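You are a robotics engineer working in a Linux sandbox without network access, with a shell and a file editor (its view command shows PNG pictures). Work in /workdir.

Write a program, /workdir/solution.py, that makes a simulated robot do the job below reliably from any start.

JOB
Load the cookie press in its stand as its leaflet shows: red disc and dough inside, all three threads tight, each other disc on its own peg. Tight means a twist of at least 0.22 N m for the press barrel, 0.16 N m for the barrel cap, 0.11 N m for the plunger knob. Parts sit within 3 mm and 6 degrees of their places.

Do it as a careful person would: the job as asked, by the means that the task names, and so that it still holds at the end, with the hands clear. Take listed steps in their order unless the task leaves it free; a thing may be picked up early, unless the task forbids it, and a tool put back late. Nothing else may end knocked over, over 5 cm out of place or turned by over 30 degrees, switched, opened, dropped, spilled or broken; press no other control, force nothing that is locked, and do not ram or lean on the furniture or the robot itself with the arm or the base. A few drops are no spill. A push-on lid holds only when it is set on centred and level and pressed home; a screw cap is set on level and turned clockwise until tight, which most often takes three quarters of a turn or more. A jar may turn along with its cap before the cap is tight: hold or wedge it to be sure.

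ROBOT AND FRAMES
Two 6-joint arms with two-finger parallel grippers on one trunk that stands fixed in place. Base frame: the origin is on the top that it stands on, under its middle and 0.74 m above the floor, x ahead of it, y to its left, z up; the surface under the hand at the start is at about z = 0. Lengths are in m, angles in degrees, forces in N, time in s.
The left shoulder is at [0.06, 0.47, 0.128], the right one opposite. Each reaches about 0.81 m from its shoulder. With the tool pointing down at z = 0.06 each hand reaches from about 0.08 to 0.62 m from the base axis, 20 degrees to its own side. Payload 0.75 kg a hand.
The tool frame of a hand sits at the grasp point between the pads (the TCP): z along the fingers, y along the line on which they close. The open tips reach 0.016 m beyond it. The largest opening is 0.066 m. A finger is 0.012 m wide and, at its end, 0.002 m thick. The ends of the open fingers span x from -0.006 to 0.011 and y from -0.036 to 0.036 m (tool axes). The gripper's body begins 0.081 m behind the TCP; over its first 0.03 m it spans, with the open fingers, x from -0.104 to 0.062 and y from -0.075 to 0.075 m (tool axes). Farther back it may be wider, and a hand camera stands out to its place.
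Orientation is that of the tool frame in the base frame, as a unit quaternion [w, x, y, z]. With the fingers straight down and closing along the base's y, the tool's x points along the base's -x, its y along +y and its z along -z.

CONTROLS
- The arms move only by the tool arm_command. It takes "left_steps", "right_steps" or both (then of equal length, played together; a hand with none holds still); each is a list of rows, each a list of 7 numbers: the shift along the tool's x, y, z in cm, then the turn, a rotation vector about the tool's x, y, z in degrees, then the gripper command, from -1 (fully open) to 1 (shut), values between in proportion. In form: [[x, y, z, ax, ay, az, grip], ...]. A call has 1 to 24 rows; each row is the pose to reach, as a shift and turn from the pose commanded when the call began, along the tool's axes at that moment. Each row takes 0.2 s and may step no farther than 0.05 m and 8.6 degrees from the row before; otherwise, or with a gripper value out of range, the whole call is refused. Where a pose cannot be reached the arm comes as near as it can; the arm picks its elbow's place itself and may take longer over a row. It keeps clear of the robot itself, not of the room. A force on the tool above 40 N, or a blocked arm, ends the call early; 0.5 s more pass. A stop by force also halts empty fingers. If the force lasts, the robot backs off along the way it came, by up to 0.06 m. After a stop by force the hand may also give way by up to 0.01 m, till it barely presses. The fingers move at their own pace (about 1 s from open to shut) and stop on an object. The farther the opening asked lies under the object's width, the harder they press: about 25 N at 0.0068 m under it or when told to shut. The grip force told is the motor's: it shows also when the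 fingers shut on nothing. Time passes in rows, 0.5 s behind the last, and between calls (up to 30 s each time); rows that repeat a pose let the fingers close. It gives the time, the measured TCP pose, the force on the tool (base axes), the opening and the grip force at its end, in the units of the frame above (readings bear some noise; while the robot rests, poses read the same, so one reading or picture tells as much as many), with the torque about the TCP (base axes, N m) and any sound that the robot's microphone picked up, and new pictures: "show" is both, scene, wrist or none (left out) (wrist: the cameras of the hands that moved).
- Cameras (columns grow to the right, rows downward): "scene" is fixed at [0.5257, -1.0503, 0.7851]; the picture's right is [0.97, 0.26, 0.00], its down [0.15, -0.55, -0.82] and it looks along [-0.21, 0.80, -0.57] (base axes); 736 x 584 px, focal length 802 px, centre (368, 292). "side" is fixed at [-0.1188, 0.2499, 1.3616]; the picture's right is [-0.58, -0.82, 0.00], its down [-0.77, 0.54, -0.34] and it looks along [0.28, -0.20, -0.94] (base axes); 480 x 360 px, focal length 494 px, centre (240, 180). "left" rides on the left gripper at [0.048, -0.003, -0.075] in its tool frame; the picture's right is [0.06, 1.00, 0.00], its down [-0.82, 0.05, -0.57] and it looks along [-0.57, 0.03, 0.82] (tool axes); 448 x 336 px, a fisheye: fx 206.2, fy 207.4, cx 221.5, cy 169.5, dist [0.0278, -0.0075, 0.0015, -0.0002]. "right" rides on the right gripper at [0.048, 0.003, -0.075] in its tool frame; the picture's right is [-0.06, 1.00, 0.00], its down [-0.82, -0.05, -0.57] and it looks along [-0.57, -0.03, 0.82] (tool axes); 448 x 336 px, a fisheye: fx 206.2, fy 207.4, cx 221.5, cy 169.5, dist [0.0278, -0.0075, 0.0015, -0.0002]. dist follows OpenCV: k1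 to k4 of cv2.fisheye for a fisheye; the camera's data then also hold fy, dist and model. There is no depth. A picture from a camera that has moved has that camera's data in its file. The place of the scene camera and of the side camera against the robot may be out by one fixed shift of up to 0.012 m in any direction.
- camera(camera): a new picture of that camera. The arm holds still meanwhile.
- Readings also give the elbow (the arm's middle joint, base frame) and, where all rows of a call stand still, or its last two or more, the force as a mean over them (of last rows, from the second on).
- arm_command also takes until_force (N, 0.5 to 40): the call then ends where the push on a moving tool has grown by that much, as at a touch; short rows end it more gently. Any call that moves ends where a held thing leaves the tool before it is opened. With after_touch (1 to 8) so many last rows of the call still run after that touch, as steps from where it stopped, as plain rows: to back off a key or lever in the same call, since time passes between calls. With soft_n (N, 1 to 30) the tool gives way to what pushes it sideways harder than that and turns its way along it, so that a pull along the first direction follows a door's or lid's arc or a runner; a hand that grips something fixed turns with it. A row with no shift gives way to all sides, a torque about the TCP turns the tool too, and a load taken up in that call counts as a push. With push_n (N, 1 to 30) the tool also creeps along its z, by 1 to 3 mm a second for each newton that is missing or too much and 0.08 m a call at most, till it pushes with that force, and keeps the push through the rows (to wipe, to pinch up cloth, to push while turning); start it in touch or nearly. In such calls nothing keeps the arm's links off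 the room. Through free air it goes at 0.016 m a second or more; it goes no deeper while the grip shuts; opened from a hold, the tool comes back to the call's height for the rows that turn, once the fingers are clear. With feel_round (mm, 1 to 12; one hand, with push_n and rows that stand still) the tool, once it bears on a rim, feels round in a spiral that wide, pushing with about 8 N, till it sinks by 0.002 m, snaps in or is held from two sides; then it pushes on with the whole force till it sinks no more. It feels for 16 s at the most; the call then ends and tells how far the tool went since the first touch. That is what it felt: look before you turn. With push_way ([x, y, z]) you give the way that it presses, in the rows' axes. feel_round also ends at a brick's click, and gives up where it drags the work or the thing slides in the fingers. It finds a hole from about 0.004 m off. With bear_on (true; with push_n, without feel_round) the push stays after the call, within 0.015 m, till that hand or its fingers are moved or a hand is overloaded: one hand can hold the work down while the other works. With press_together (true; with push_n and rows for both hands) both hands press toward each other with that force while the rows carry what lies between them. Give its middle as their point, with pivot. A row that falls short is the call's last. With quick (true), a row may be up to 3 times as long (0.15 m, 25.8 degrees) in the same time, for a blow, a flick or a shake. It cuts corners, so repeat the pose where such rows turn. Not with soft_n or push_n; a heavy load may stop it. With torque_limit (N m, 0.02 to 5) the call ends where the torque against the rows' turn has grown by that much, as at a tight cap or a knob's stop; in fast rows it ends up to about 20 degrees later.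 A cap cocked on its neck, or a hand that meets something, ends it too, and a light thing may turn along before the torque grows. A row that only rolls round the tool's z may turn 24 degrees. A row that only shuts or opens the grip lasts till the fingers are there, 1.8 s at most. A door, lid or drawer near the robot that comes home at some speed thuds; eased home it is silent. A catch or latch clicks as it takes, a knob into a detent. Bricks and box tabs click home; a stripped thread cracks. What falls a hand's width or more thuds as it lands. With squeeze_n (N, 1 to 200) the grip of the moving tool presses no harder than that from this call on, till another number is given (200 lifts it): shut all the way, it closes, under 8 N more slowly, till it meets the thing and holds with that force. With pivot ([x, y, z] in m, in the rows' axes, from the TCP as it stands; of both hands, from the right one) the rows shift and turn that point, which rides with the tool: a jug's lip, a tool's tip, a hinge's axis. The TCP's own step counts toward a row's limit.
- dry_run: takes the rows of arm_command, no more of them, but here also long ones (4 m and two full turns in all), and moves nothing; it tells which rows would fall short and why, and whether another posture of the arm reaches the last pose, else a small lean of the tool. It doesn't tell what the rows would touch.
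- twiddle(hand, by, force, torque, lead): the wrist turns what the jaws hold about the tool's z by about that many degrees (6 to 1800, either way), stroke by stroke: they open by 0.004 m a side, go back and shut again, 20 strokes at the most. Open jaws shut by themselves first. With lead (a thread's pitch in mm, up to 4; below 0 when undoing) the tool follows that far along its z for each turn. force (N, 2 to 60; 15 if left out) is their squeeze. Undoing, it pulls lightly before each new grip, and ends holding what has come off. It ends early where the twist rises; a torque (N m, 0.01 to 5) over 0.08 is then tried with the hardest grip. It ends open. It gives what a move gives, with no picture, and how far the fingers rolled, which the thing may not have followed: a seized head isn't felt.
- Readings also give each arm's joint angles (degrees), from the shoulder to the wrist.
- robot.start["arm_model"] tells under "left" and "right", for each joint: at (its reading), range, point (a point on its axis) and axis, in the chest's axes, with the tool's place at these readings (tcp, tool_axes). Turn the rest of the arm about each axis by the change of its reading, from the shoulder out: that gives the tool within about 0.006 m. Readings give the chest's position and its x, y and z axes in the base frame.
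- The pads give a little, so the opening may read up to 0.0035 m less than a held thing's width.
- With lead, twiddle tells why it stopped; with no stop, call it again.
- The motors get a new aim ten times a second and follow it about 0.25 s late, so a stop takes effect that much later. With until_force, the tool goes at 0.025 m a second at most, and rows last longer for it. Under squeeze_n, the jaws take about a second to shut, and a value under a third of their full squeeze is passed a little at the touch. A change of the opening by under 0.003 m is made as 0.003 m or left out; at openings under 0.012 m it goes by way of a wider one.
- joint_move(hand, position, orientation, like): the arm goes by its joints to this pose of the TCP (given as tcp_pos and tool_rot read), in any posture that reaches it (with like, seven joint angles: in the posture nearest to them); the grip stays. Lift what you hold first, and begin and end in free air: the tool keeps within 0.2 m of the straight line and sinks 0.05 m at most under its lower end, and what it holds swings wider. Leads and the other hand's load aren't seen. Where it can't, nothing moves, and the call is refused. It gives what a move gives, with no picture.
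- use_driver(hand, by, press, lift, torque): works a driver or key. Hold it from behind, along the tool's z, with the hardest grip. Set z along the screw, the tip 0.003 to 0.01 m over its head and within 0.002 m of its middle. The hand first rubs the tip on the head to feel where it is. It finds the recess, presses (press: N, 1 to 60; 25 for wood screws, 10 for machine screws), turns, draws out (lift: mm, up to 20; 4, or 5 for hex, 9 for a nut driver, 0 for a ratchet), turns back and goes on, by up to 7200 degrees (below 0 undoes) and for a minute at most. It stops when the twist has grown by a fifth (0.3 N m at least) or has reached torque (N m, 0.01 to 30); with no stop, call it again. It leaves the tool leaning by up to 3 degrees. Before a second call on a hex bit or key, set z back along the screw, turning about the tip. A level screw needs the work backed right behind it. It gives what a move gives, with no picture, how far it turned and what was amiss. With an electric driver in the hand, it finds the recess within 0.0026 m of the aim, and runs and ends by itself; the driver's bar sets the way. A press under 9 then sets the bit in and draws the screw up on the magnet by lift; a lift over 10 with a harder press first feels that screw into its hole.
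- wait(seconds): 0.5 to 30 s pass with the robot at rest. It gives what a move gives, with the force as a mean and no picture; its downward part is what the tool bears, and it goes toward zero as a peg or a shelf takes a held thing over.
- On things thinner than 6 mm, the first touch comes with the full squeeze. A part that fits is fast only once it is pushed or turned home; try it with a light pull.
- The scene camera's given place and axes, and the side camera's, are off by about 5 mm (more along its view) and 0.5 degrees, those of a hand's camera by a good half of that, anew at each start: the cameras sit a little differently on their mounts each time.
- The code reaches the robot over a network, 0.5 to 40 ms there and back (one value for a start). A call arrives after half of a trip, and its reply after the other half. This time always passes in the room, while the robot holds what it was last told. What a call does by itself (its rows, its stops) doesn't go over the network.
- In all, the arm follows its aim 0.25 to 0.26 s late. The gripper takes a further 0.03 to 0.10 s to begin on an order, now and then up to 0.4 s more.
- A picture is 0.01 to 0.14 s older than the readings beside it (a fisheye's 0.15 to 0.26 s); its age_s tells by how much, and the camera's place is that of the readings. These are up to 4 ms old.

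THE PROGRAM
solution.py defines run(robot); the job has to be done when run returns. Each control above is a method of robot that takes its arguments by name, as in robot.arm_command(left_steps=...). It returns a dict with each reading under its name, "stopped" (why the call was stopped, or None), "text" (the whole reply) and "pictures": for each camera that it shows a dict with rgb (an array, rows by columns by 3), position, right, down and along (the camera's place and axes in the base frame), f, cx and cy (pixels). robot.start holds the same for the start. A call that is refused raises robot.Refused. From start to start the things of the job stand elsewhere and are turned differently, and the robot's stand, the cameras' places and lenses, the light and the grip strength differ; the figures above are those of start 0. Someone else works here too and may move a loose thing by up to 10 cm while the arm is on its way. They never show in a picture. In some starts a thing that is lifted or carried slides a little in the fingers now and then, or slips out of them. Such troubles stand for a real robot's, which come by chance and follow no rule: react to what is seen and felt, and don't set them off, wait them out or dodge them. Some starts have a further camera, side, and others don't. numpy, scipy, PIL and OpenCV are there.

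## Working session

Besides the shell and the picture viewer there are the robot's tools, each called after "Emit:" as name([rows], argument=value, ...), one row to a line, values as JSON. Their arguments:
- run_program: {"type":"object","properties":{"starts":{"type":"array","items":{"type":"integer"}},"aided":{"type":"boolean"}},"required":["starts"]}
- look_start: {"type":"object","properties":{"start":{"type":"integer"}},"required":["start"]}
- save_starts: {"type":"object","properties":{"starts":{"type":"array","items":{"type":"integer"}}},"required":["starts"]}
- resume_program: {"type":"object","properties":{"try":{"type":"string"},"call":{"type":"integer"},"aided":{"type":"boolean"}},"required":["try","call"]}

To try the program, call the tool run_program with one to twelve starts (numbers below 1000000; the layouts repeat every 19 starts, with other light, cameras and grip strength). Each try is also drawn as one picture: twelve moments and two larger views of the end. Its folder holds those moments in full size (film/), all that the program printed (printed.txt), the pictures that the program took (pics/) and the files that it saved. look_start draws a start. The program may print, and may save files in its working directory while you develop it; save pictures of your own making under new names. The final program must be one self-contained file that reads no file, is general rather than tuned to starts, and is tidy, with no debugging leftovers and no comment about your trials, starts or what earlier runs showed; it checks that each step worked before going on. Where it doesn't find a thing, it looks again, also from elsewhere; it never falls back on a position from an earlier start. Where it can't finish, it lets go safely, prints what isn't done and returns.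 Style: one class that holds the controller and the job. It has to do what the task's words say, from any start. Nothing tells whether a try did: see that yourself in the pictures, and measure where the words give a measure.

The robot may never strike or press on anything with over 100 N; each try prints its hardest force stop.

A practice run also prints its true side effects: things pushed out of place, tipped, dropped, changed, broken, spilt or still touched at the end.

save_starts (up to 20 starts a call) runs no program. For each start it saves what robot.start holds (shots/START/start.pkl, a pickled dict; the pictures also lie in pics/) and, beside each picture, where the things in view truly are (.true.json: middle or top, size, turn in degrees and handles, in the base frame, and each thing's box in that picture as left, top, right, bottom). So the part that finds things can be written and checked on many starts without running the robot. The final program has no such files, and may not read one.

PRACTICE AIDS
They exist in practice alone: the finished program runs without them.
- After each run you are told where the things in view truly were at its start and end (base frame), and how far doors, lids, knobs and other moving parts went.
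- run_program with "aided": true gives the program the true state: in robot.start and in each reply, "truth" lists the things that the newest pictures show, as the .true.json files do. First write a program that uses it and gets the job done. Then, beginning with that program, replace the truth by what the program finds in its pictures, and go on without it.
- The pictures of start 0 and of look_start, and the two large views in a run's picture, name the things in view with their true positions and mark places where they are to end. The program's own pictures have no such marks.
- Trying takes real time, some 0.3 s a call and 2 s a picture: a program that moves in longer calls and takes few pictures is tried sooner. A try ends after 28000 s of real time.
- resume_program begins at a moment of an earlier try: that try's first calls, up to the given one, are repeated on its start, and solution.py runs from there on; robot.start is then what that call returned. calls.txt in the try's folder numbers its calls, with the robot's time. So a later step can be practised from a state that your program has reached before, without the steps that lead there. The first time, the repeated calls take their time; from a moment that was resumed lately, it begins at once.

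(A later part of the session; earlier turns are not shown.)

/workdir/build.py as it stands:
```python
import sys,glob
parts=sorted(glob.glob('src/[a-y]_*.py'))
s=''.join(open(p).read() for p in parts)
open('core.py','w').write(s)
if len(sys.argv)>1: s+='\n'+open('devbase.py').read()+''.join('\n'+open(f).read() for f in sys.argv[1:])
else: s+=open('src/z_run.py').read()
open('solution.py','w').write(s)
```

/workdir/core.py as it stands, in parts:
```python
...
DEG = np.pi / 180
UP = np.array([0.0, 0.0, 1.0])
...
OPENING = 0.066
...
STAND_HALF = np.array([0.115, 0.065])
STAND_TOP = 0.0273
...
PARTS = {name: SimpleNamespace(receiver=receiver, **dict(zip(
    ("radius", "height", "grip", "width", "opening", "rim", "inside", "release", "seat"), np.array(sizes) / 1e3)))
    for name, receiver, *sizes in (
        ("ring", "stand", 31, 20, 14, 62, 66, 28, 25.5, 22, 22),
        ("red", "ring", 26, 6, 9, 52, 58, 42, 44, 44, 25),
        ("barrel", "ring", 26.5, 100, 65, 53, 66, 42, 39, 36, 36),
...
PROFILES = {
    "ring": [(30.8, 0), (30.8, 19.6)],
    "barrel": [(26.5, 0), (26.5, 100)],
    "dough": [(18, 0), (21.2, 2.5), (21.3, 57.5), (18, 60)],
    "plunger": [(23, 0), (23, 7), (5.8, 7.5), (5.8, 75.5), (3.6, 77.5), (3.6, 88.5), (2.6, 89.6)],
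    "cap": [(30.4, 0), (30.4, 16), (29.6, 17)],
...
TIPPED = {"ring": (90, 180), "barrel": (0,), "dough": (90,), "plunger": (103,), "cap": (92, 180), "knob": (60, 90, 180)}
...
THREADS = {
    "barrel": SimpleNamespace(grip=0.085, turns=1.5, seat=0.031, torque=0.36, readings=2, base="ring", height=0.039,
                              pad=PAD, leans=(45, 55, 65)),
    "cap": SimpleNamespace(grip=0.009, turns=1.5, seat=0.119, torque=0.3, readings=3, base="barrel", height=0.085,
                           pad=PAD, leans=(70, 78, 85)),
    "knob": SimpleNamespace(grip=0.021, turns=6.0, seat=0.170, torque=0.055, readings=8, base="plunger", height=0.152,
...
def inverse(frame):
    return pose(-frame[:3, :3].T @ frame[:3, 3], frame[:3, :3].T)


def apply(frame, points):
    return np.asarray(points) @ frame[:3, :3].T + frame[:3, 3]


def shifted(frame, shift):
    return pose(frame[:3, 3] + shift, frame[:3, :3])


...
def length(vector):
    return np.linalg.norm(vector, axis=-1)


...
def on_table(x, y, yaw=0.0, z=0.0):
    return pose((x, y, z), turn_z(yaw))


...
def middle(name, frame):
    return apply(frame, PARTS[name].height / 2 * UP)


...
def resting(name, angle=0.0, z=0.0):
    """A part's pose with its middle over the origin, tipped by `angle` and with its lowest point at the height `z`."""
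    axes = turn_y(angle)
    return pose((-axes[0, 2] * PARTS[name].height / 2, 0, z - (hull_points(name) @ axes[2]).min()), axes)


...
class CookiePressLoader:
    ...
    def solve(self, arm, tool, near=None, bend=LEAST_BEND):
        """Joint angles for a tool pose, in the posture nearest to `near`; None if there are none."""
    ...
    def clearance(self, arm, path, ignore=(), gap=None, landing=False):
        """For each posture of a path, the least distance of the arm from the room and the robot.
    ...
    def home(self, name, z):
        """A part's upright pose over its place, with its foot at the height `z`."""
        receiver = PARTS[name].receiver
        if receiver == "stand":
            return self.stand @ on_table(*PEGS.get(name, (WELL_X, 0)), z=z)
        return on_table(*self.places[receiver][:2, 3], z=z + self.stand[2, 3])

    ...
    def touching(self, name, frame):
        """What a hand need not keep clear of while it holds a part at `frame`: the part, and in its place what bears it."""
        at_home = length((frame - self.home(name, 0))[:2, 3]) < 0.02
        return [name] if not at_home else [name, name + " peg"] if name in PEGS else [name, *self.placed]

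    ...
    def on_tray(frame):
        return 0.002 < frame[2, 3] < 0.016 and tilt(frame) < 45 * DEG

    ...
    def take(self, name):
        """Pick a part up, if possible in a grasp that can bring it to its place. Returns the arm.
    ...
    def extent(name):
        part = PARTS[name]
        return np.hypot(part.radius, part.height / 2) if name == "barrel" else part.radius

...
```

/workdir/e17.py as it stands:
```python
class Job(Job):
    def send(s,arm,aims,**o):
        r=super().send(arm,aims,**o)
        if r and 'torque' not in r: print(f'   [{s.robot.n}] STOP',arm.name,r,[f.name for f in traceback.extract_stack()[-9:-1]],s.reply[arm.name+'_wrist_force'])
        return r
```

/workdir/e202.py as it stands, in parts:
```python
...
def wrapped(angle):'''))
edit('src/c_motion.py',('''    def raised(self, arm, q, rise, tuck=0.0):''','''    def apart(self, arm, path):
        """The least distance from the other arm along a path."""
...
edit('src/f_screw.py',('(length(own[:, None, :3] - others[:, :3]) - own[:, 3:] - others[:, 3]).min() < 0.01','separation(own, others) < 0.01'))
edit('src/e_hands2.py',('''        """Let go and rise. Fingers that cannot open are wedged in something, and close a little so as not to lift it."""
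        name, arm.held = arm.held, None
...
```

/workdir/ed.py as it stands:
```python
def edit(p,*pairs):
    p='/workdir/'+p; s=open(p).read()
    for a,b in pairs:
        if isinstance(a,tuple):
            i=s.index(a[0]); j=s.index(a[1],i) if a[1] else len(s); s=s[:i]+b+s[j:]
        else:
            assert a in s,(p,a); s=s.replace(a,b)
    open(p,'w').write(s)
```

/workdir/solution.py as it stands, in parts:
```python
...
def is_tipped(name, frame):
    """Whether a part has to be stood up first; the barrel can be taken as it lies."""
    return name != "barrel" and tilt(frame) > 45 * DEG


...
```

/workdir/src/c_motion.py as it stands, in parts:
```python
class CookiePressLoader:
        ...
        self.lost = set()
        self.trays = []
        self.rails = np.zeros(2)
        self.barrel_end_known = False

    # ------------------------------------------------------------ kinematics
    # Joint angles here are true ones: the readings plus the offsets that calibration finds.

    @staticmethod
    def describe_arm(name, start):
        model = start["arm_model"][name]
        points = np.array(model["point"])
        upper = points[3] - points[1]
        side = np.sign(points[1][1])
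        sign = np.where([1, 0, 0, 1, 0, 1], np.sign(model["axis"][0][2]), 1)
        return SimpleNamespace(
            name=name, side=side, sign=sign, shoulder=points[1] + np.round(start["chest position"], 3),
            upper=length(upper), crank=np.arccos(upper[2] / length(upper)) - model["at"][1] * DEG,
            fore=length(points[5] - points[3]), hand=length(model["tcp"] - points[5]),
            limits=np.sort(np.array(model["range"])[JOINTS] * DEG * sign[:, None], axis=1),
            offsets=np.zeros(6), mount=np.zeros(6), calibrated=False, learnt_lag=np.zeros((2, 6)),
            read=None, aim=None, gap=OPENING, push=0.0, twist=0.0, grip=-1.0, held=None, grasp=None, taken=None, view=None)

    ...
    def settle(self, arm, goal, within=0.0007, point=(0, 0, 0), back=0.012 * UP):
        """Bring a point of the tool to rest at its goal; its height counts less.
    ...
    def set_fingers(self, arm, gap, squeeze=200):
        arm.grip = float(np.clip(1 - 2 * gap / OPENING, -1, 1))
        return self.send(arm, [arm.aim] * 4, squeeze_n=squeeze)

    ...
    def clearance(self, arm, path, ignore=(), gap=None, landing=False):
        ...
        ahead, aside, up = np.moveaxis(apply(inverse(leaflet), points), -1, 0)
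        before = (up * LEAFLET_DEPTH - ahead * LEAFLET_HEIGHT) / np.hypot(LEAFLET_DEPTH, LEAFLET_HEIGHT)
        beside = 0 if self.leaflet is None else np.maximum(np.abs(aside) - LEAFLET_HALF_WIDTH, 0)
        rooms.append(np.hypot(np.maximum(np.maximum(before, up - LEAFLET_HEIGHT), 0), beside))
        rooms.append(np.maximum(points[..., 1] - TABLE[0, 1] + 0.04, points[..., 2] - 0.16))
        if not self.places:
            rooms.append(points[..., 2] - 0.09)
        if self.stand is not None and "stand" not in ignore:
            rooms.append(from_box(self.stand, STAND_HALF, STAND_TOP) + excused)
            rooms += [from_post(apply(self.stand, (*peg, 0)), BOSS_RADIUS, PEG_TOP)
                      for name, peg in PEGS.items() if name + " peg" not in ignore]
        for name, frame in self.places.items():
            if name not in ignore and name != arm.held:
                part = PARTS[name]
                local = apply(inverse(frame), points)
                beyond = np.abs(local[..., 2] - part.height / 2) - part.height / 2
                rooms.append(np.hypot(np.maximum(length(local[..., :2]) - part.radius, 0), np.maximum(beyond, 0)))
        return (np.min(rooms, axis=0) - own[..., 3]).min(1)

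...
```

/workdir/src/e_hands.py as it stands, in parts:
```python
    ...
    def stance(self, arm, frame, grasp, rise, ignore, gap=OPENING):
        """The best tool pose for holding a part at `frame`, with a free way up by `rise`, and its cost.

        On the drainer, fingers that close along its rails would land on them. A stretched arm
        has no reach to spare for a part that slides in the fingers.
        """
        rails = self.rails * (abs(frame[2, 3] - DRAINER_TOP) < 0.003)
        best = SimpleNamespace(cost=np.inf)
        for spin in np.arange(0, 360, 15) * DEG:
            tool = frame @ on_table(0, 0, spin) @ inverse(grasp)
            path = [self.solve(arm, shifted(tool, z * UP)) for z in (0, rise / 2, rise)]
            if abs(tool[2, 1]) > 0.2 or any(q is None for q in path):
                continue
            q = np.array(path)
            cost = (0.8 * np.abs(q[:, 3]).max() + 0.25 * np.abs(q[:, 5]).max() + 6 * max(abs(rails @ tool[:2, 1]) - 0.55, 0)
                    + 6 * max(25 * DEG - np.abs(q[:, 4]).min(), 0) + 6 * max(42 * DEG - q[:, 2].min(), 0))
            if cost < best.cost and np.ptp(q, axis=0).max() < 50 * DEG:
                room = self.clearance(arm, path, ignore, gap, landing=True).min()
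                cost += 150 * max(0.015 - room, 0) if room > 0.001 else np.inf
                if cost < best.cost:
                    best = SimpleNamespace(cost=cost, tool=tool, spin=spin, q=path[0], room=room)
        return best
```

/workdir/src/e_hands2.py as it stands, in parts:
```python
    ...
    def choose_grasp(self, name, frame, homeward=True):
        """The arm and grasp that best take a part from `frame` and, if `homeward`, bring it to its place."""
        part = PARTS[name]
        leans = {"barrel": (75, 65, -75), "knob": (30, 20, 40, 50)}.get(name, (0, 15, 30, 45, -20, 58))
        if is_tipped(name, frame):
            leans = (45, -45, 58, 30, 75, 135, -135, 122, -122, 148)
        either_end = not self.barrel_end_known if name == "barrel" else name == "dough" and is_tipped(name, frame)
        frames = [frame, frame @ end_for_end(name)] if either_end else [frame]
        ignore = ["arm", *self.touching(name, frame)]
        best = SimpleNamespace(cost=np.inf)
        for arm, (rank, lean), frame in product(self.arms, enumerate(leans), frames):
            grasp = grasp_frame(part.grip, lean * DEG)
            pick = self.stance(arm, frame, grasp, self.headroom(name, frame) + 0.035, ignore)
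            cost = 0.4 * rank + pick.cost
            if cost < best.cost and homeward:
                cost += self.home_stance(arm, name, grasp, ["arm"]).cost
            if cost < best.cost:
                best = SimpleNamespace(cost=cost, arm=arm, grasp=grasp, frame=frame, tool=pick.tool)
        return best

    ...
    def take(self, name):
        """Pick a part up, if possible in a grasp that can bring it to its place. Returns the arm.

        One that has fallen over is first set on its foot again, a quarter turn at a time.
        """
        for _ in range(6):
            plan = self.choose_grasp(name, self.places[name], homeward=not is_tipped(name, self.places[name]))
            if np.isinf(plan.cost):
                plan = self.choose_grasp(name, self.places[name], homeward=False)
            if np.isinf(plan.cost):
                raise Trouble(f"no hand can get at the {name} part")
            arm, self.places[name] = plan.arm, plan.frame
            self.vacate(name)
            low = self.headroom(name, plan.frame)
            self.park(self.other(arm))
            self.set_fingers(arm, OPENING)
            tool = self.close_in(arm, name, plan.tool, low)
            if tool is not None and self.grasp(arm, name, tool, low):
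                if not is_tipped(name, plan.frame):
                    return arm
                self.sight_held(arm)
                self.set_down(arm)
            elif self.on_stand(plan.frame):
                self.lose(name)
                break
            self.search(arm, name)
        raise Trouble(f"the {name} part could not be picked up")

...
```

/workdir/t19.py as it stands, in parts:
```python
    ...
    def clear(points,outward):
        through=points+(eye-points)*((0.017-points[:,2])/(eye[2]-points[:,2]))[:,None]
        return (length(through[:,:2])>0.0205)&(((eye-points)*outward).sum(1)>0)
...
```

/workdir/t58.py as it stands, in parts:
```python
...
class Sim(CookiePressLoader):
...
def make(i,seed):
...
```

```bash
cd /workdir && cat t98.py t58.py | cut -c1-260; cat devbase.py | head -120 | cut -c1-200; cat x2.py e16.py e17.py | cut -c1-200 | head -80
```

```text
# rehearsal with noise
from t59 import *
import t58
def noisy():
    def setq(s,arm,q):
        arm.read=np.array(q)-arm.offsets+s.rng.normal(0,.04*DEG,6); arm.aim=arm.read
        if arm.held: s.places[arm.held]=s.tool(arm)@arm.grasp
    def sight_held(s,arm):
        first=getattr(arm,'seen',None) is not arm.taken; arm.seen=arm.taken; k=1 if first else .3
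        if not first and sys._getframe(1).f_code.co_name=='enter' and 'tool' in sys._getframe(1).f_locals: return
        arm.grasp=pose(PAD)@pose(s.rng.normal(0,.0015*k,3)*(1,0,1),turn_y(s.rng.normal(0,(1 if arm.held=='barrel' else 2.5)*k*DEG)))@pose(-PAD)@arm.grasp; s.places[arm.held]=s.tool(arm)@arm.grasp
    def track_stand(s,v):
        if not any(a.held for a in s.arms) or v.arm.held: s.move_stand(on_table(*s.rng.normal(0,.001,2))@s.stand)
        return True
    rd=Sim.release_dough; rl=Sim.release
    def release(s,arm):
        if arm.held=='dough' and sys._getframe(1).f_code.co_name=='release_dough' and length(s.tool(s.other(arm))[:3,3]-s.tool(arm)[:3,3])>.12: print('   NO STEADYING',len(sys._getframe(1).f_locals['holds']))
        rl(s,arm)
    sf=Sim.set_fingers
    def set_fingers(s,arm,gap,squeeze=200):
        if gap>0: arm.gap=gap; return
        f=sys._getframe(1).f_locals; n=f.get('name','cap')
        if f.get('holder') is arm: n=THREADS[n].base
        arm.gap=PARTS[n].width-0.001
    Sim.setq,Sim.sight_held,Sim.track_stand,Sim.release,Sim.set_fingers=setq,sight_held,track_stand,release,set_fingers
noisy()
mk=t58.make
def make(i,seed):
    c=mk(i,seed if seed>=100 else 0); c.rng=np.random.default_rng(seed*100+i); D=on_table(*c.rng.normal(0,.005,2))
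    c.stand=D@c.stand; c.leaflet=on_table(*c.rng.normal(0,.003,2))@D@c.leaflet; c.places={n:D@F for n,F in c.places.items()}
    return c
t58.make=make
if __name__=='__main__':
  for seed in eval(sys.argv[2]):
    for i in eval(sys.argv[1]): go(i,seed)
# kinematic-only rehearsal of the whole job
from lib2 import *
import t22, time, core
class Sim(CookiePressLoader):
    def setq(s,arm,q):
        arm.read=np.array(q)-arm.offsets; arm.aim=arm.read
        if arm.held: s.places[arm.held]=s.tool(arm)@arm.grasp
    def follow(s,arm,path,free=True,**o):
        if len(path): s.setq(arm,path[-1])
    def swing(s,arm,q,splits=2):
        if q is None: raise Trouble('swing out of reach')
        s.setq(arm,q)
    def press(s,arm,d): pass
    def set_fingers(s,arm,gap,squeeze=200):
        if gap>0: arm.gap=gap; return
        f=sys._getframe(1).f_locals; n=f['name']
        if f.get('holder') is arm: n=THREADS[n].base
        arm.gap=PARTS[n].width-0.001
    def look(s,arm): arm.view=SimpleNamespace(arm=arm); return arm.view
    def without(s,v,n): return v
    def sight(s,v,n,d): return s.places[n].copy()
    def sight_held(s,arm): pass
    def sight_rod(s,arm): return s.places['plunger'][:3,3].copy()
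    def stand_has_moved(s,arm): return False
    def track_stand(s,v): return True
    def shows_seated(s,v,n): return True
    def knob_has_caught(s,arm): return True
    def wind_up(s,*a): return True
    def centre_disc(s,arm,yaw): s.glide(arm,s.carrying(arm,s.home('red',.04),yaw)); return True
    def barrel_has_caught(s,arm):
        w=s.other(arm); s.view_stand(w,np.array([WELL_X,0,0.06]),(30,15,45,0)); s.park(w)
        return s.barrel_end_known or s.rng.random()<0.5
    def search(s,arm,name): pass
def make(i,seed):
    c=t22.make(i); c.__class__=Sim; c.rng=rng=np.random.default_rng(seed*100+i)
    c.clutter=np.zeros(table_grid(CLUTTER_CELL,0).shape[:2])
    if seed:
        for _ in range(200):
            d=rng.uniform(-.1,.1,2)
            if length(d)>.1: continue
            F=shifted(c.stand,np.r_[d,0])
            ok=all(length(np.maximum(np.abs(apply(inverse(F),middle(n,P))[:2])-STAND_HALF,0))>c.extent(n)+(.03 if c.on_tray(P) else .012) for n,P in c.places.items())
            corners=apply(F,[(a*.115,b*.065,0) for a in(-1,1) for b in(-1,1)])
            if ok and apply(inverse(c.leaflet),corners)[:,0].max()<-.01 and length(np.maximum(np.abs(apply(inverse(F),np.zeros(3))[:2])-STAND_HALF,0))>.07: c.stand=F; break
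    discs=[F[:2,3] for n,F in c.places.items() if n!='dough' and c.on_tray(F)]
    if len(discs)>1: c.rails=np.linalg.svd(discs-np.mean(discs,axis=0))[2][0]
    return c
def go(i,seed):
    c=make(i,seed); t0=time.time(); msgs=[]
    for a in c.arms: a.calibrated=True
    while c.steps_left():
        st=c.steps_left()[0]
        for k in range(4):
            try: k and c.withdraw(); c.advance(); break
            except Trouble as e:
                if 'other end' not in str(e):
                    import traceback; tb=traceback.extract_tb(e.__traceback__); msgs.append(f'{st[0]} {st[1]}: {e} @'+'>'.join(f.name for f in tb[2:]))
        else: msgs.append('GAVE UP'); break
    print(i,seed,'well',c.home('ring',0)[:2,3].round(2),f'{time.time()-t0:.0f}s',*(f'\n     {m} x{msgs.count(m)}' for m in dict.fromkeys(msgs)),flush=True); return c
if __name__=='__main__':
    for seed in eval(sys.argv[2]):
        for i in eval(sys.argv[1]): go(i,seed)
import pickle, time, traceback, copy, sys
np.set_printoptions(suppress=True, linewidth=200, precision=2)
class Spy:
    """logs calls"""
    def __init__(s, robot):
        s._r=robot; s.start=robot.start; s.Refused=robot.Refused; s.n=0; s.log=[]; s.truth={}
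        for t in robot.start.get('truth') or []: s.truth[t['name']]=t
    def __getattr__(s, name):
        f=getattr(s._r,name)
        def g(**k):
            try: o=f(**k)
            except s.Refused as e:
                print('REFUSED',name,e,{a:np.round(b,3).tolist() for a,b in k.items() if a in('position','like')}); raise
            s.n+=1
            for t in o.get('truth') or []: s.truth[t['name']]=t
            s.log.append((s.n,name,k,{a:b for a,b in o.items() if a not in('pictures','truth')}))
            extra=[l for l in o['text'].split('\n') if not l.startswith(('t:','left_','right_','chest','taken')) and 'joints allow' not in l]
            if extra and name!='dry_run': print(f'   [{s.n} {name} t={o.get("t")}]',' | '.join(extra)[:400])
            return o
        return g
class Dev(CookiePressLoader):
    def __init__(s, robot):
        s.views=[]
        super().__init__(Spy(robot))
    def note(s,reply):
        s.reply=reply; super().note(reply)
    def look(s, arm, *a, **k):
        v=super().look(arm,*a,**k); v.n=s.robot.n; v.held=arm.held; v.grasp=arm.grasp; v.gap=arm.gap
        d=dict(vars(v)); d['arm']=arm.name; d['rgb']=cv2.imencode('.jpg',np.clip(v.rgb,0,255).round().astype(np.uint8),[cv2.IMWRITE_JPEG_QUALITY,94,cv2.IMWRITE_JPEG_SAMPLING_FACTOR,cv2.IMWRITE_JPEG_SA
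        s.views.append(d)
        return v
    def dump(s):
        import gzip
        with gzip.open('dev.pkl.gz','wb',compresslevel=1) as f: pickle.dump(dict(views=s.views,log=s.robot.log,start={k:v for k,v in s.robot.start.items() if k!='pictures'},arms=s.arms),f)
    def checkpoint(s,tag):
        d={k:v for k,v in vars(s).items() if k not in('robot','views')}
        for a in s.arms: a.view=None
        pickle.dump((d,s.robot.n,s.robot.truth),open(f'ck_{tag}.pkl','wb')); print(f'== checkpoint {tag} call {s.robot.n} t={s.reply["t"]}')
    @classmethod
    def restore(cls,robot,path):
        s=cls.__new__(cls); d,n,truth=pickle.load(open(path,'rb')); vars(s).update(d); s.robot=Spy(robot); s.robot.n=n; s.robot.truth=truth; s.views=[]
        return s
    NAMES=dict(stand='press stand',ring='nose ring',barrel='press barrel',dough='chilled dough log',plunger='press plunger',cap='barrel cap',knob='plunger knob',leaflet='press leaflet',red='red disc',
    def true(s,name): return s.robot.truth.get(s.NAMES[name])
    def true_frame(s,name):
        t=s.true(name)
        if t is None: return None
        R=turn_z(t['yaw']*DEG)@turn_y(t['tilt']*DEG) if t['tilt']>45 else turn_z(t['yaw']*DEG)
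        return pose(np.array(t['centre'])-R[:,2]*PARTS[name].height/2,R)
    def cheat(s):
        for n in PARTS:
            f=s.true_frame(n)
            if f is not None: s.places[n]=f
        t=s.true('leaflet')
        if t: s.leaflet=on_table(t['centre'][0],t['centre'][1],(t['yaw']+90)*DEG)@on_table(-0.0965,0)
    def tell(s,*names,cam='scene'):
        s.robot.camera(camera=cam)
        for n in names:
            t=s.true(n); print('   truth',n,{k:v for k,v in t.items() if k not in('name','box','size')})
    def say(s,arm,tag=''):
        r=s.reply; T=s.tool(arm)
        print(f'{tag} [{s.robot.n}] t={r["t"]} tcp {(T[:3,3]*1000).round(1)} z-axis {(T[:2,2]/DEG).round(1)} F {r[arm.name+"_wrist_force"]} M {r[arm.name+"_wrist_torque"]} gap {arm.gap*1000:.1f} gf {r

_fit=fit; FITLOG=[]
def fit(views,shape,frame,doubt,*a,**k):
    r=_fit(views,shape,frame,doubt,*a,**k); FITLOG.append(r); return r
_match=closest_match; MATCH=[]
def closest_match(*a):
    MATCH.append(_match(*a)); return MATCH[-1]
def lastfits(n=2): return ' '.join(f'{r.share:.2f}/{r.visible:.0f}' for r in FITLOG[-n:])
class Job(Dev):
    def rel(s,name):
        t,st=s.true(name),s.true('stand')
        if not t or not st: return None
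        F=on_table(*st['centre'][:2],st['yaw']*DEG); p=apply(inverse(F),t['centre'])[:2]-PEGS.get(name,(WELL_X,0))
        return f"{name} {(p*1000).round(1)} z{t['foot_top_z'][0]*1000:.0f} t{t['tilt']} y{t['yaw']:.0f}"
    def report(s,*names):
        s.robot.camera(camera='scene'); print('  TRUTH',' | '.join(str(s.rel(n)) for n in names or s.placed))
    def err(s,name,F):
        t,st=s.true(name),s.true('stand')
        if not t or F is None: return None
        return ((middle(name,F)-t['centre'])*1000).round(1)
    def sight(s,view,name,doubt):
        r=super().sight(view,name,doubt); s.views[-1]['tag']=name; s.views[-1]['seen']=r
        print(f'   [{s.robot.n}] sight',name,lastfits(),'err',s.err(name,r),'tilt',None if r is None else round(tilt(r)/DEG,1)); return r
    def sight_held(s,arm):
        g=arm.grasp; r=super().sight_held(arm); n=arm.held; s.views[-1]['tag']='held'; s.views[-1]['seen']=s.places[n]; t=s.true(n)
        print(f'   [{s.robot.n}] held',n,lastfits(),'change',((apply(arm.grasp,PARTS[n].grip*UP)-apply(g,PARTS[n].grip*UP))*1000).round(1),round(length(arm.grasp[:3,2]-g[:3,2])/DEG,1),'err',s.err(n,s.
    def track_stand(s,view):
        r=super().track_stand(view); st=s.true('stand')
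        print(f'   [{s.robot.n}] stand',r,lastfits(2),'err',((s.stand[:3,3]-[*st['centre'][:2],0])*1000).round(1),round(wrapped(heading(s.stand[:,0])-st['yaw']*DEG)/DEG,1)); return r
    def choose_grasp(s,name,frame,homeward=True):
        p=super().choose_grasp(name,frame,homeward)
        if sys._getframe(1).f_code.co_name=='take': print(' plan',name,round(p.cost,2),*(() if np.isinf(p.cost) else (p.arm.name,'lean',round(np.arctan2(-p.grasp[0,2],-p.grasp[2,2])/DEG))))
        return p
    def choose_screwing(s,name):
        p=super().choose_screwing(name); print(' plan screw',name,round(p.cost,2),p.arm.name,'lean',round(180-tilt(s.forward(p.arm,p.q))/DEG),'stroke',round(p.stroke/DEG),'holder',(p.hold.q/DEG).round
    def stroke(s,arm,holder,name,tool,angle,winding):
        t=s.turns[name]; r=super().stroke(arm,holder,name,tool,angle,winding); x=s.robot.log[-3][3]; print(f'   [{s.robot.n}] stroke',round((s.turns[name]-t)*360),r,'wind',winding,'Fz',x[arm.name+'_wr
    def wind_up(s,arm,name,*p):
        k=len(s.robot.log); r=super().wind_up(arm,name,*p); L=[x[3] for x in s.robot.log[k:]]
        print('   wind',name,r,'M',[round(100*x[arm.name+'_wrist_torque'][2]) for x in L],'H',[round(-100*x[s.other(arm).name+'_wrist_torque'][2]) for x in L[-5:]],'F',[round(x[arm.name+'_wrist_force'
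    def survey(s,*a):
        r=super().survey(*a); print(' survey',' '.join(f'{n}:{length(s.err(n,F)):.0f}' for n,F in s.places.items() if s.true(n))); return r
    def put(c,n):
        super().put(n); c.report(); c.checkpoint(n)
    def screw(c,n):
        super().screw(n); c.report(); c.checkpoint(n+'_tight')
    def sight_rod(s,arm):
        b=s.places['plunger'][:3,3].copy(); r=super().sight_rod(arm); print(f'   [{s.robot.n}] rod',lastfits(1),((r-b)*1e3).round(1),'err',s.err('plunger',s.places['plunger'])); return r
    def stand_has_moved(s,arm):
        r=super().stand_has_moved(arm); print(f'   [{s.robot.n}] moved?',r,lastfits(1),((best_supported(FITLOG[-2:]).pose-s.stand)[:3,3]*1e3).round(1)); return r
    def barrel_has_caught(s,arm):
        r=super().barrel_has_caught(arm); print(f'   [{s.robot.n}] caught?',r,lastfits(3),[float(round((f.pose[2,3]-s.stand[2,3])*1e3,1)) for f in FITLOG[-3:]],s.rel('barrel')); return r
    def shows_seated(s,v,name):
        F=s.places[name]; r=super().shows_seated(v,name); x=''; s.views[-1]['tag']=name; s.views[-1]['seen']=s.places[name]
        if name in('red','dough'): x=s.rel(name)
        else: x=' '.join(f"{f.share:.2f}/{f.visible:.0f}{((f.pose-F)[:3,3]*1e3).round(1)}t{tilt(f.pose)/DEG:.1f}" for f in (max(FITLOG[-4-6*(name=='barrel'):][:2],key=lambda e:e.support),max(FITLOG[-2
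        print(f'   [{s.robot.n}] seated?',name,r,x); return r
    def inspect(s,name,guess):
        k=len(s.views); r=super().inspect(name,guess); t=s.true(name)
        for v in s.views[k:]: v['tag']=name; v['kind']='near'; v['seen']=MATCH[-1][0]
        print(f'   [{s.robot.n}] INSPECT',name,r,round(MATCH[-1][1],2),'views',len(s.views)-k,'guess err',s.err(name,guess),'err',s.err(name,MATCH[-1][0]),'tilt',round(tilt(MATCH[-1][0])/DEG),t and t[
    def set_down(s,arm):
        n=arm.held; super().set_down(arm); s.robot.camera(camera='scene'); t=s.true(n); print(f'   [{s.robot.n}] SET DOWN',n,'tilt',round(tilt(s.places[n])/DEG),t and t['tilt'],'err',s.err(n,s.places[
    def grasp(s,arm,name,tool,low):
        r=super().grasp(arm,name,tool,low); print(f'   [{s.robot.n}] grasp',name,r,'gap',round(arm.gap*1e3,1)); return r
    def search_stand(s,arm):
        print(f'   [{s.robot.n}] search_stand'); super().search_stand(arm); print('   found',lastfits(2))
    def load_press(c):
        if not c.arms[1].calibrated: c.attempt(c.calibrate); c.checkpoint('cal')
        if not c.places: c.attempt(c.take_stock); c.checkpoint('survey')
        for _ in range(20):
            if c.steps_left(): c.attempt(c.advance)
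def drive(c):
    t0=time.time(); out=sys.stdout; sys.stdout=open('log.txt','w',buffering=1)
    try: c.work(); c.report()
    except Exception: traceback.print_exc(file=sys.stdout,chain=False); c.checkpoint('fail')
    sys.stdout.close(); sys.stdout=out; c.dump(); L=open('log.txt').read().split('\n')
    print('\n'.join([l[:150] for l in L if l.startswith(('Trying','Giving','Not done','The cookie','Trace'))][:12]+[l[:400] for l in L[-2:-1]]))
    print('real',round(time.time()-t0),'calls',c.robot.n,'t',c.reply['t'])
class Job(Job):
```

```bash
cd /workdir && cat > t114.py <<'E'
# how well can fallen parts near the press be got at?
from t58 import *
import collections
rooms=[]
og=Sim.grasp
def grasp(s,arm,name,tool,low):
    q=s.solve(arm,tool); F=s.places[name]
    r=s.clearance(arm,[q],['arm',*s.touching(name,F)],landing=True)[0]
    tips=apply(inverse(s.stand)@tool,[(.004,y*(arm.gap/2+.002),.012) for y in(-1,1)])
    inside=((np.abs(tips[:,:2])<STAND_HALF+.002).all(1)&(tips[:,2]<STAND_TOP-.004)).any()
    rooms.append(-1 if inside else r); return og(s,arm,name,tool,low)
Sim.grasp=grasp
def sample(c,name,rng):
    while True:
        a=rng.uniform(0,6.28); p=c.home('ring',0)[:2,3]+rng.uniform(.05,.2)*np.array([np.cos(a),np.sin(a)])
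        ang=rng.choice({'barrel':(90,),'plunger':(103,),'dough':(90,)}.get(name,(0,*TIPPED.get(name,()))))
        F=on_table(*p,rng.uniform(0,6.28))@resting(name,ang*DEG)
        pr=np.array(PROFILES[name])/1e3; pr=np.vstack([np.linspace(u,v,5) for u,v in zip(pr,pr[1:])])
        P=apply(F,np.array([(r*np.cos(t),r*np.sin(t),z) for r,z in pr for t in np.arange(0,6.28,.5)]))
        if (np.abs(apply(inverse(c.stand),P)[:,:2])<STAND_HALF).all(1).any(): continue
        if apply(inverse(c.leaflet),P)[:,0].max()>0 or length(P[:,:2]).min()<.055: continue
        if any(length((P-middle(n,G))[:,:2]).min()<c.extent(n)+.01*c.on_tray(G) for n,G in c.places.items() if n!=name): continue
        return F
name=sys.argv[1]; out=collections.Counter(); t0=time.time(); bad=[]
for seed in eval(sys.argv[2]):
  for i in range(19):
    c=make(i,0); rng=np.random.default_rng(seed*100+i)
    for a in c.arms: a.calibrated=True
    for n in PARTS:
        if n==name: break
        c.places[n]=c.home(n,THREADS[n].seat if n in THREADS else PARTS[n].seat); c.placed.append(n)
    c.places[name]=sample(c,name,rng); rooms.clear()
    try:
        arm=c.take(name); r=min(rooms); k='finger on stand' if r<-.5 else '<4mm' if r<.004 else '<7mm' if r<.007 else 'ok'
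    except Trouble as e: k=str(e)[:22]
    out[k]+=1
    if k!='ok': bad.append((seed,i,k[:6]))
print(name,dict(out),round(time.time()-t0),'s',bad if len(sys.argv)>3 else '')
E
export OMP_NUM_THREADS=1; (timeout 500 python3 t114.py plunger "range(4)" v & (timeout 250 python3 t114.py cap "range(2)"; timeout 250 python3 t114.py knob "range(2)"); wait)
```

```text
cap {'ok': 37, '<7mm': 1} 46 s 
knob {'the knob part could no': 1, 'ok': 34, 'no hand can get at the': 1, 'finger on stand': 2} 59 s 
plunger {'ok': 45, '<4mm': 6, 'no hand can get at the': 16, '<7mm': 5, 'the plunger part could': 1, 'finger on stand': 3} 120 s [(0, 1, '<4mm'), (0, 3, 'no han'), (0, 6, '<7mm'), (0, 8, 'the pl'), (0, 14, 'no han'), (1, 3, '<7mm'), (1, 6, 'no han'), (1, 8, '<7mm'), (1, 10, '<4mm'), (1, 11, 'no han'), (1, 14, 'no han'), (1, 15, 'no han'), (1, 16, 'finger'), (2, 0, '<4mm'), (2, 1, 'no han'), (2, 3, '<7mm'), (2, 5, '<4mm'), (2, 10, 'no han'), (2, 11, 'finger'), (2, 14, '<7mm'), (2, 15, 'no han'), (2, 17, 'finger'), (3, 1, 'no han'), (3, 2, 'no han'), (3, 5, 'no han'), (3, 8, 'no han'), (3, 9, 'no han'), (3, 12, '<4mm'), (3, 13, '<4mm'), (3, 14, 'no han'), (3, 17, 'no han')]
```

```bash
cd /workdir && python3 - <<'E'
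from ed import edit
edit('src/e_hands.py',('''            tool = frame @ on_table(0, 0, spin) @ inverse(grasp)
            path = [self.solve(arm, shifted(tool, z * UP)) for z in (0, rise / 2, rise)]
            if abs(tool[2, 1]) > 0.2 or any(q is None for q in path):
                continue
''','''            tool = frame @ on_table(0, 0, spin) @ inverse(grasp)
            if abs(tool[2, 1]) * gap > 0.0132:
                continue
            path = [self.solve(arm, shifted(tool, z * UP)) for z in (0, rise / 2, rise)]
            if any(q is None for q in path):
                continue
'''))
edit('src/e_hands2.py',('self.headroom(name, frame) + 0.035, ignore)','self.headroom(name, frame) + 0.035, ignore, self.span(name))'),
('''            self.set_fingers(arm, OPENING)
            tool = self.close_in''','''            self.set_fingers(arm, self.span(name))
            tool = self.close_in'''),
('''            else:
                self.set_fingers(arm, OPENING)
''','''            else:
                self.set_fingers(arm, self.span(name))
'''),
('''    @staticmethod
    def headroom(''','''    @staticmethod
    def span(name):
        """How far the fingers part to take a part."""
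        return min(PARTS[name].width + 0.024, OPENING)

    @staticmethod
    def headroom('''))
edit('src/c_motion.py',('STAND_HALF, STAND_TOP) + excused)','STAND_HALF, STAND_TOP) + excused * (points[..., 2] > STAND_TOP - 0.003))'))
E
python3 build.py; grep -n "def set_fingers" -A22 src/*.py; export OMP_NUM_THREADS=1; (timeout 500 python3 t114.py plunger "range(4)" v & (timeout 250 python3 t114.py dough "range(2)"; timeout 250 python3 t114.py knob "range(2)"); wait)
```

```text
src/c_motion.py:249:    def set_fingers(self, arm, gap, squeeze=200):
src/c_motion.py-250-        arm.grip = float(np.clip(1 - 2 * gap / OPENING, -1, 1))
src/c_motion.py-251-        return self.send(arm, [arm.aim] * 4, squeeze_n=squeeze)
src/c_motion.py-252-
src/c_motion.py-253-    # ------------------------------------------------------------ keeping clear
src/c_motion.py-254-
src/c_motion.py-255-    def spheres(self, arm, q, gap=None):
src/c_motion.py-256-        """Spheres that cover the arm, the hand and what it holds."""
src/c_motion.py-257-        elbow, wrist, tool = self.chain(arm, q)
src/c_motion.py-258-        finger = FINGER_SPHERES + (0, (arm.gap if gap is None else gap) / 2, 0, 0)
src/c_motion.py-259-        local = [BODY_SPHERES, np.stack([finger, finger * (1, -1, 1, 1)], axis=1).reshape(-1, 4)]
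src/c_motion.py-260-        if arm.held:
src/c_motion.py-261-            part = PARTS[arm.held]
src/c_motion.py-262-            heights = np.linspace(0.008, part.height - 0.008, 1 + int(part.height / 0.025))
src/c_motion.py-263-            rim = circle(part.radius - 0.008, 0, None, count=8).points
src/c_motion.py-264-            points = apply(arm.grasp, (rim + heights[:, None, None] * UP).reshape(-1, 3))
src/c_motion.py-265-            local.append(np.c_[points, np.full(len(points), 0.009)])
src/c_motion.py-266-        local = np.vstack(local)
src/c_motion.py-267-        corner = arm.shoulder + arm.upper * (turn_z(q[0]) @ turn_y(q[1]))[:, 2]
src/c_motion.py-268-        return np.vstack([np.r_[corner, 0.02], np.c_[np.linspace(elbow, wrist, 8)[:-1], np.full(7, 0.04)],
src/c_motion.py-269-                          np.c_[apply(tool, local[:, :3]), local[:, 3]]])
src/c_motion.py-270-
src/c_motion.py-271-    def clearance(self, arm, path, ignore=(), gap=None, landing=False):
dough {'ok': 26, '<7mm': 6, 'no hand can get at the': 2, '<4mm': 3, 'the left arm has no cl': 1} 27 s 
knob {'no hand can get at the': 4, 'ok': 33, '<4mm': 1} 31 s 
plunger {'ok': 61, 'no hand can get at the': 10, '<4mm': 3, '<7mm': 2} 81 s [(0, 3, 'no han'), (0, 14, 'no han'), (1, 4, '<4mm'), (1, 6, '<7mm'), (1, 11, 'no han'), (1, 14, 'no han'), (1, 16, '<4mm'), (2, 1, 'no han'), (2, 10, 'no han'), (2, 15, 'no han'), (2, 17, '<7mm'), (3, 2, '<4mm'), (3, 8, 'no han'), (3, 9, 'no han'), (3, 14, 'no han')]
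```

```bash
cd /workdir && sed -n 1,22p src/c_motion.py; echo ----; cat e16.py e17.py | cut -c1-240; ls e*.py; grep -l DROP *.py; grep -n "def is_tipped" -A6 src/a_head.py; grep -n "def as_nudge" -A5 src/a_head.py
```

```text
class CookiePressLoader:
    """Drives both arms through the job."""

    def __init__(self, robot):
        self.robot = robot
        self.arms = [self.describe_arm(name, robot.start) for name in ("left", "right")]
        self.note(robot.start)
        self.stand = None
        self.leaflet = None
        self.clutter = None
        self.places = {}
        self.placed = []
        self.tight = []
        self.turns = dict.fromkeys(THREADS, 0.0)
        self.lost = set()
        self.trays = []
        self.rails = np.zeros(2)
        self.barrel_end_known = False

    # ------------------------------------------------------------ kinematics
----
class Job(Job):
    def tellfoot(s,name,x):
        s.robot.camera(camera='scene'); t,g=s.true(name),s.true('ring')
        if t and g: print('   FOOT',name,x,'true',t['foot_top_z'],'tilt',t['tilt'],'rel',((np.array(t['centre'])-g['centre'])*1e3).round(1),'ring',g['foot_top_z'][0],g['tilt'])
    def enter(s,arm,*a):
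        r=super().enter(arm,*a); s.tellfoot(arm.held,round(r*1e3,1)); return r
    def sight_ring(s,arm):
        r=super().sight_ring(arm); print('   OFFSET',((s.places['red']-s.places['ring'])[:2,3]*1e3).round(1),'foot',round(s.foot('red')*1e3,1),'grasp',(arm.grasp[:3,3]*1e3).round(1),'F',s.reply[arm.name+'_wrist_force']); return r
    @contextmanager
    def reaching_in(s,h,mark):
        try:
            with super().reaching_in(h,mark):
                s.hold=h.tool; print(f'   [{s.robot.n}] HOLDER miss',(s.miss(h.arm,h.tool)*1e3).round(1)); yield
        except Trouble as e: print('   HOLDER trouble',e); raise
    def release(s,arm):
        n=arm.held
        if n=='dough': print('   DROP holder gap',s.other(arm).gap,'F',s.reply[arm.name+'_wrist_force'],s.reply[arm.name+'_gripper_force'],end=''); s.report('barrel','dough')
        super().release(arm)
        if n=='dough': s.report('barrel','dough')
def run(robot):
    drive(Job(robot))
class Job(Job):
    def advance(s):
        try: super().advance()
        except (Trouble,s.robot.Refused): raise
        except Exception: traceback.print_exc(file=sys.stdout,chain=False); raise
    def review(s):
        super().review(); print('   REVIEW',s.placed)
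class Job(Job):
    def send(s,arm,aims,**o):
        r=super().send(arm,aims,**o)
        if r and 'torque' not in r: print(f'   [{s.robot.n}] STOP',arm.name,r,[f.name for f in traceback.extract_stack()[-9:-1]],s.reply[arm.name+'_wrist_force'])
        return r
e1.py
e10.py
e11.py
e12.py
e13.py
e14.py
e15.py
e16.py
e17.py
e18.py
e19.py
e2.py
e20.py
e200.py
e201.py
e202.py
e203.py
e204.py
e21.py
e3.py
e4.py
e5.py
e6.py
e7.py
e7b.py
e8.py
e9.py
ed.py
ef.py
e16.py
t111.py
250:def is_tipped(name, frame):
251-    """Whether a part has to be stood up first; the barrel can be taken as it lies."""
252-    return name != "barrel" and tilt(frame) > 45 * DEG
166:def as_nudge(frame):
167-    return np.r_[frame[:3, 3], Rotation.from_matrix(frame[:3, :3]).as_rotvec()]
168-
169-
170-def inverse(frame):
171-    return pose(-frame[:3, :3].T @ frame[:3, 3], frame[:3, :3].T)
```

```bash
cd /workdir && python3 - <<'E'
from ed import edit
edit('src/e_hands2.py',('ignore, self.span(name))','ignore, self.span(name, frame))'),
('''self.span(name))
            tool = self.close_in''','''self.span(name, plan.frame))
            tool = self.close_in'''),
('''        part = PARTS[name]
        self.settle(arm, shifted(tool, low * UP))
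''','''        part, span = PARTS[name], self.span(name, self.places[name])
        self.settle(arm, shifted(tool, low * UP))
'''),
('''            else:
                self.set_fingers(arm, self.span(name))
''','''            else:
                self.set_fingers(arm, span)
        else:
            self.blocked.append(tool)
'''),
('''    def span(name):
        """How far the fingers part to take a part."""
        return min(PARTS[name].width + 0.024, OPENING)
''','''    def span(name, frame):
        """How far the fingers open to take a part; a thin one that has fallen over may have little room beside it."""
        return min(PARTS[name].width + 0.024, OPENING) if is_tipped(name, frame) else OPENING
'''))
edit('src/c_motion.py',('''        self.trays = []
''','''        self.blocked = []
        self.trays = []
'''))
edit('src/e_hands.py',('''        has no reach to spare for a part that slides in the fingers.
''','''        has no reach to spare for a part that slides in the fingers. A pose on the way to which
        the hand has met something is the last choice.
'''),
('''            if cost < best.cost and np.ptp''','''            cost += 5 * sum(length((tool - each)[:3, 3]) < 0.015 and np.abs(tool - each).max() < 0.15 for each in self.blocked)
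            if cost < best.cost and np.ptp'''))
E
python3 build.py; awk 'length>130' solution.py; grep -n "trays" t22.py | cut -c1-200; for f in e202.py e203.py e204.py; do echo "## $f"; cut -c1-240 $f; done; ls runs/*/ck_dough.pkl | tail -22
```

```text
## e202.py
from ed import edit
edit('src/a_head.py',('''ROOM = (0.73, 0.59)
''','''ROOM = (0.73, 0.59)
# Each arm may be some millimetres off, so one passes the other at this distance at least.
ARMS_APART = 0.013
'''),
('''def wrapped(angle):''','''def separation(spheres, others):
    """The least distance between two sets of spheres."""
    return (length(spheres[:, None, :3] - others[:, :3]) - spheres[:, 3:] - others[:, 3]).min()


def wrapped(angle):'''))
edit('src/c_motion.py',('''    def raised(self, arm, q, rise, tuck=0.0):''','''    def apart(self, arm, path):
        """The least distance from the other arm along a path."""
        others = self.spheres(self.other(arm), self.joints(self.other(arm)))
        return min(separation(self.spheres(arm, q), others) for q in path)

    def raised(self, arm, q, rise, tuck=0.0):'''),
('''        best, route = -np.inf, None
        for tuck''','''        best, route, passing = -np.inf, None, min(self.apart(arm, [start, goal]) - 0.004, ARMS_APART)
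        for tuck'''),
('''            if spare > best:
                best, route = spare, (up, down)
            if spare >= 0:
''','''            if spare > best and self.apart(arm, [*up, *across, *down]) > passing:
                best, route = spare, (up, down)
            if best >= 0:
'''))
edit('src/f_screw.py',('(length(own[:, None, :3] - others[:, :3]) - own[:, 3:] - others[:, 3]).min() < 0.01','separation(own, others) < 0.01'))
edit('src/e_hands2.py',('''        """Let go and rise. Fingers that cannot open are wedged in something, and close a little so as not to lift it."""
        name, arm.held = arm.held, None
        self.set_fingers(arm, PARTS[name].opening)
        if arm.gap < PARTS[name].opening - 0.005:
            self.set_fingers(arm, arm.gap - 0.004, DOUGH_SQUEEZE)
''','''        """Let go and rise.

        Fingers that cannot open are wedged in something: they close a little so as not to lift it, and try again higher up.
        """
        name, arm.held = arm.held, None
        for _ in range(ATTEMPTS):
            self.set_fingers(arm, PARTS[name].opening)
            if arm.gap > PARTS[name].opening - 0.005:
                break
            self.set_fingers(arm, arm.gap - 0.004, DOUGH_SQUEEZE)
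            self.lift(arm, 0.01)
'''),
('OPENING)[0] > 0.005]','OPENING)[0] > 0.01]'))
edit('src/b_vision.py',('pixels.max(1) < 245','pixels.max(1) < GLARE'))
## e203.py
from ed import edit
edit('src/f_screw.py',('''        """The holding hand's way in, and the turning hand's first posture and stroke beside it."""
        best = SimpleNamespace(cost=np.inf)
''','''        """The holding hand's way in, and the turning hand's first posture and stroke beside it, with room to rise."""
        best, rises = SimpleNamespace(cost=np.inf), np.linspace(0, (0, 0, 0.04, 0), 3)[:, None]
'''),
('None if q is None else self.spheres(arm, q, OPENING) for q in postures','None if q is None else np.vstack(self.spheres(arm, q, OPENING) + rises) for q in postures'))
## e204.py
from ed import edit
edit('src/f_screw.py',('''        """The holding hand's way in, and the turning hand's first posture and stroke beside it, with room to rise."""
        best, rises = SimpleNamespace(cost=np.inf), np.linspace(0, (0, 0, 0.04, 0), 3)[:, None]
''','''        """The holding hand's way in, and the turning hand's first posture and stroke beside it."""
        best = SimpleNamespace(cost=np.inf)
'''),
('None if q is None else np.vstack(self.spheres(arm, q, OPENING) + rises) for q in postures','None if q is None else self.spheres(arm, q, OPENING) for q in postures'))
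runs/090_start131/ck_dough.pkl
runs/090_start132/ck_dough.pkl
runs/092_start134/ck_dough.pkl
runs/092_start142/ck_dough.pkl
runs/092_start143/ck_dough.pkl
runs/094_start13/ck_dough.pkl
runs/094_start140/ck_dough.pkl
runs/094_start141/ck_dough.pkl
runs/094_start143/ck_dough.pkl
runs/096_start153/ck_dough.pkl
runs/096_start154/ck_dough.pkl
runs/096_start155/ck_dough.pkl
runs/096_start156/ck_dough.pkl
runs/096_start157/ck_dough.pkl
runs/096_start161/ck_dough.pkl
runs/096_start163/ck_dough.pkl
runs/096_start180/ck_dough.pkl
runs/096_start199/ck_dough.pkl
runs/105_start1019/ck_dough.pkl
runs/105_start158/ck_dough.pkl
runs/105_start167/ck_dough.pkl
runs/105_start168/ck_dough.pkl
```

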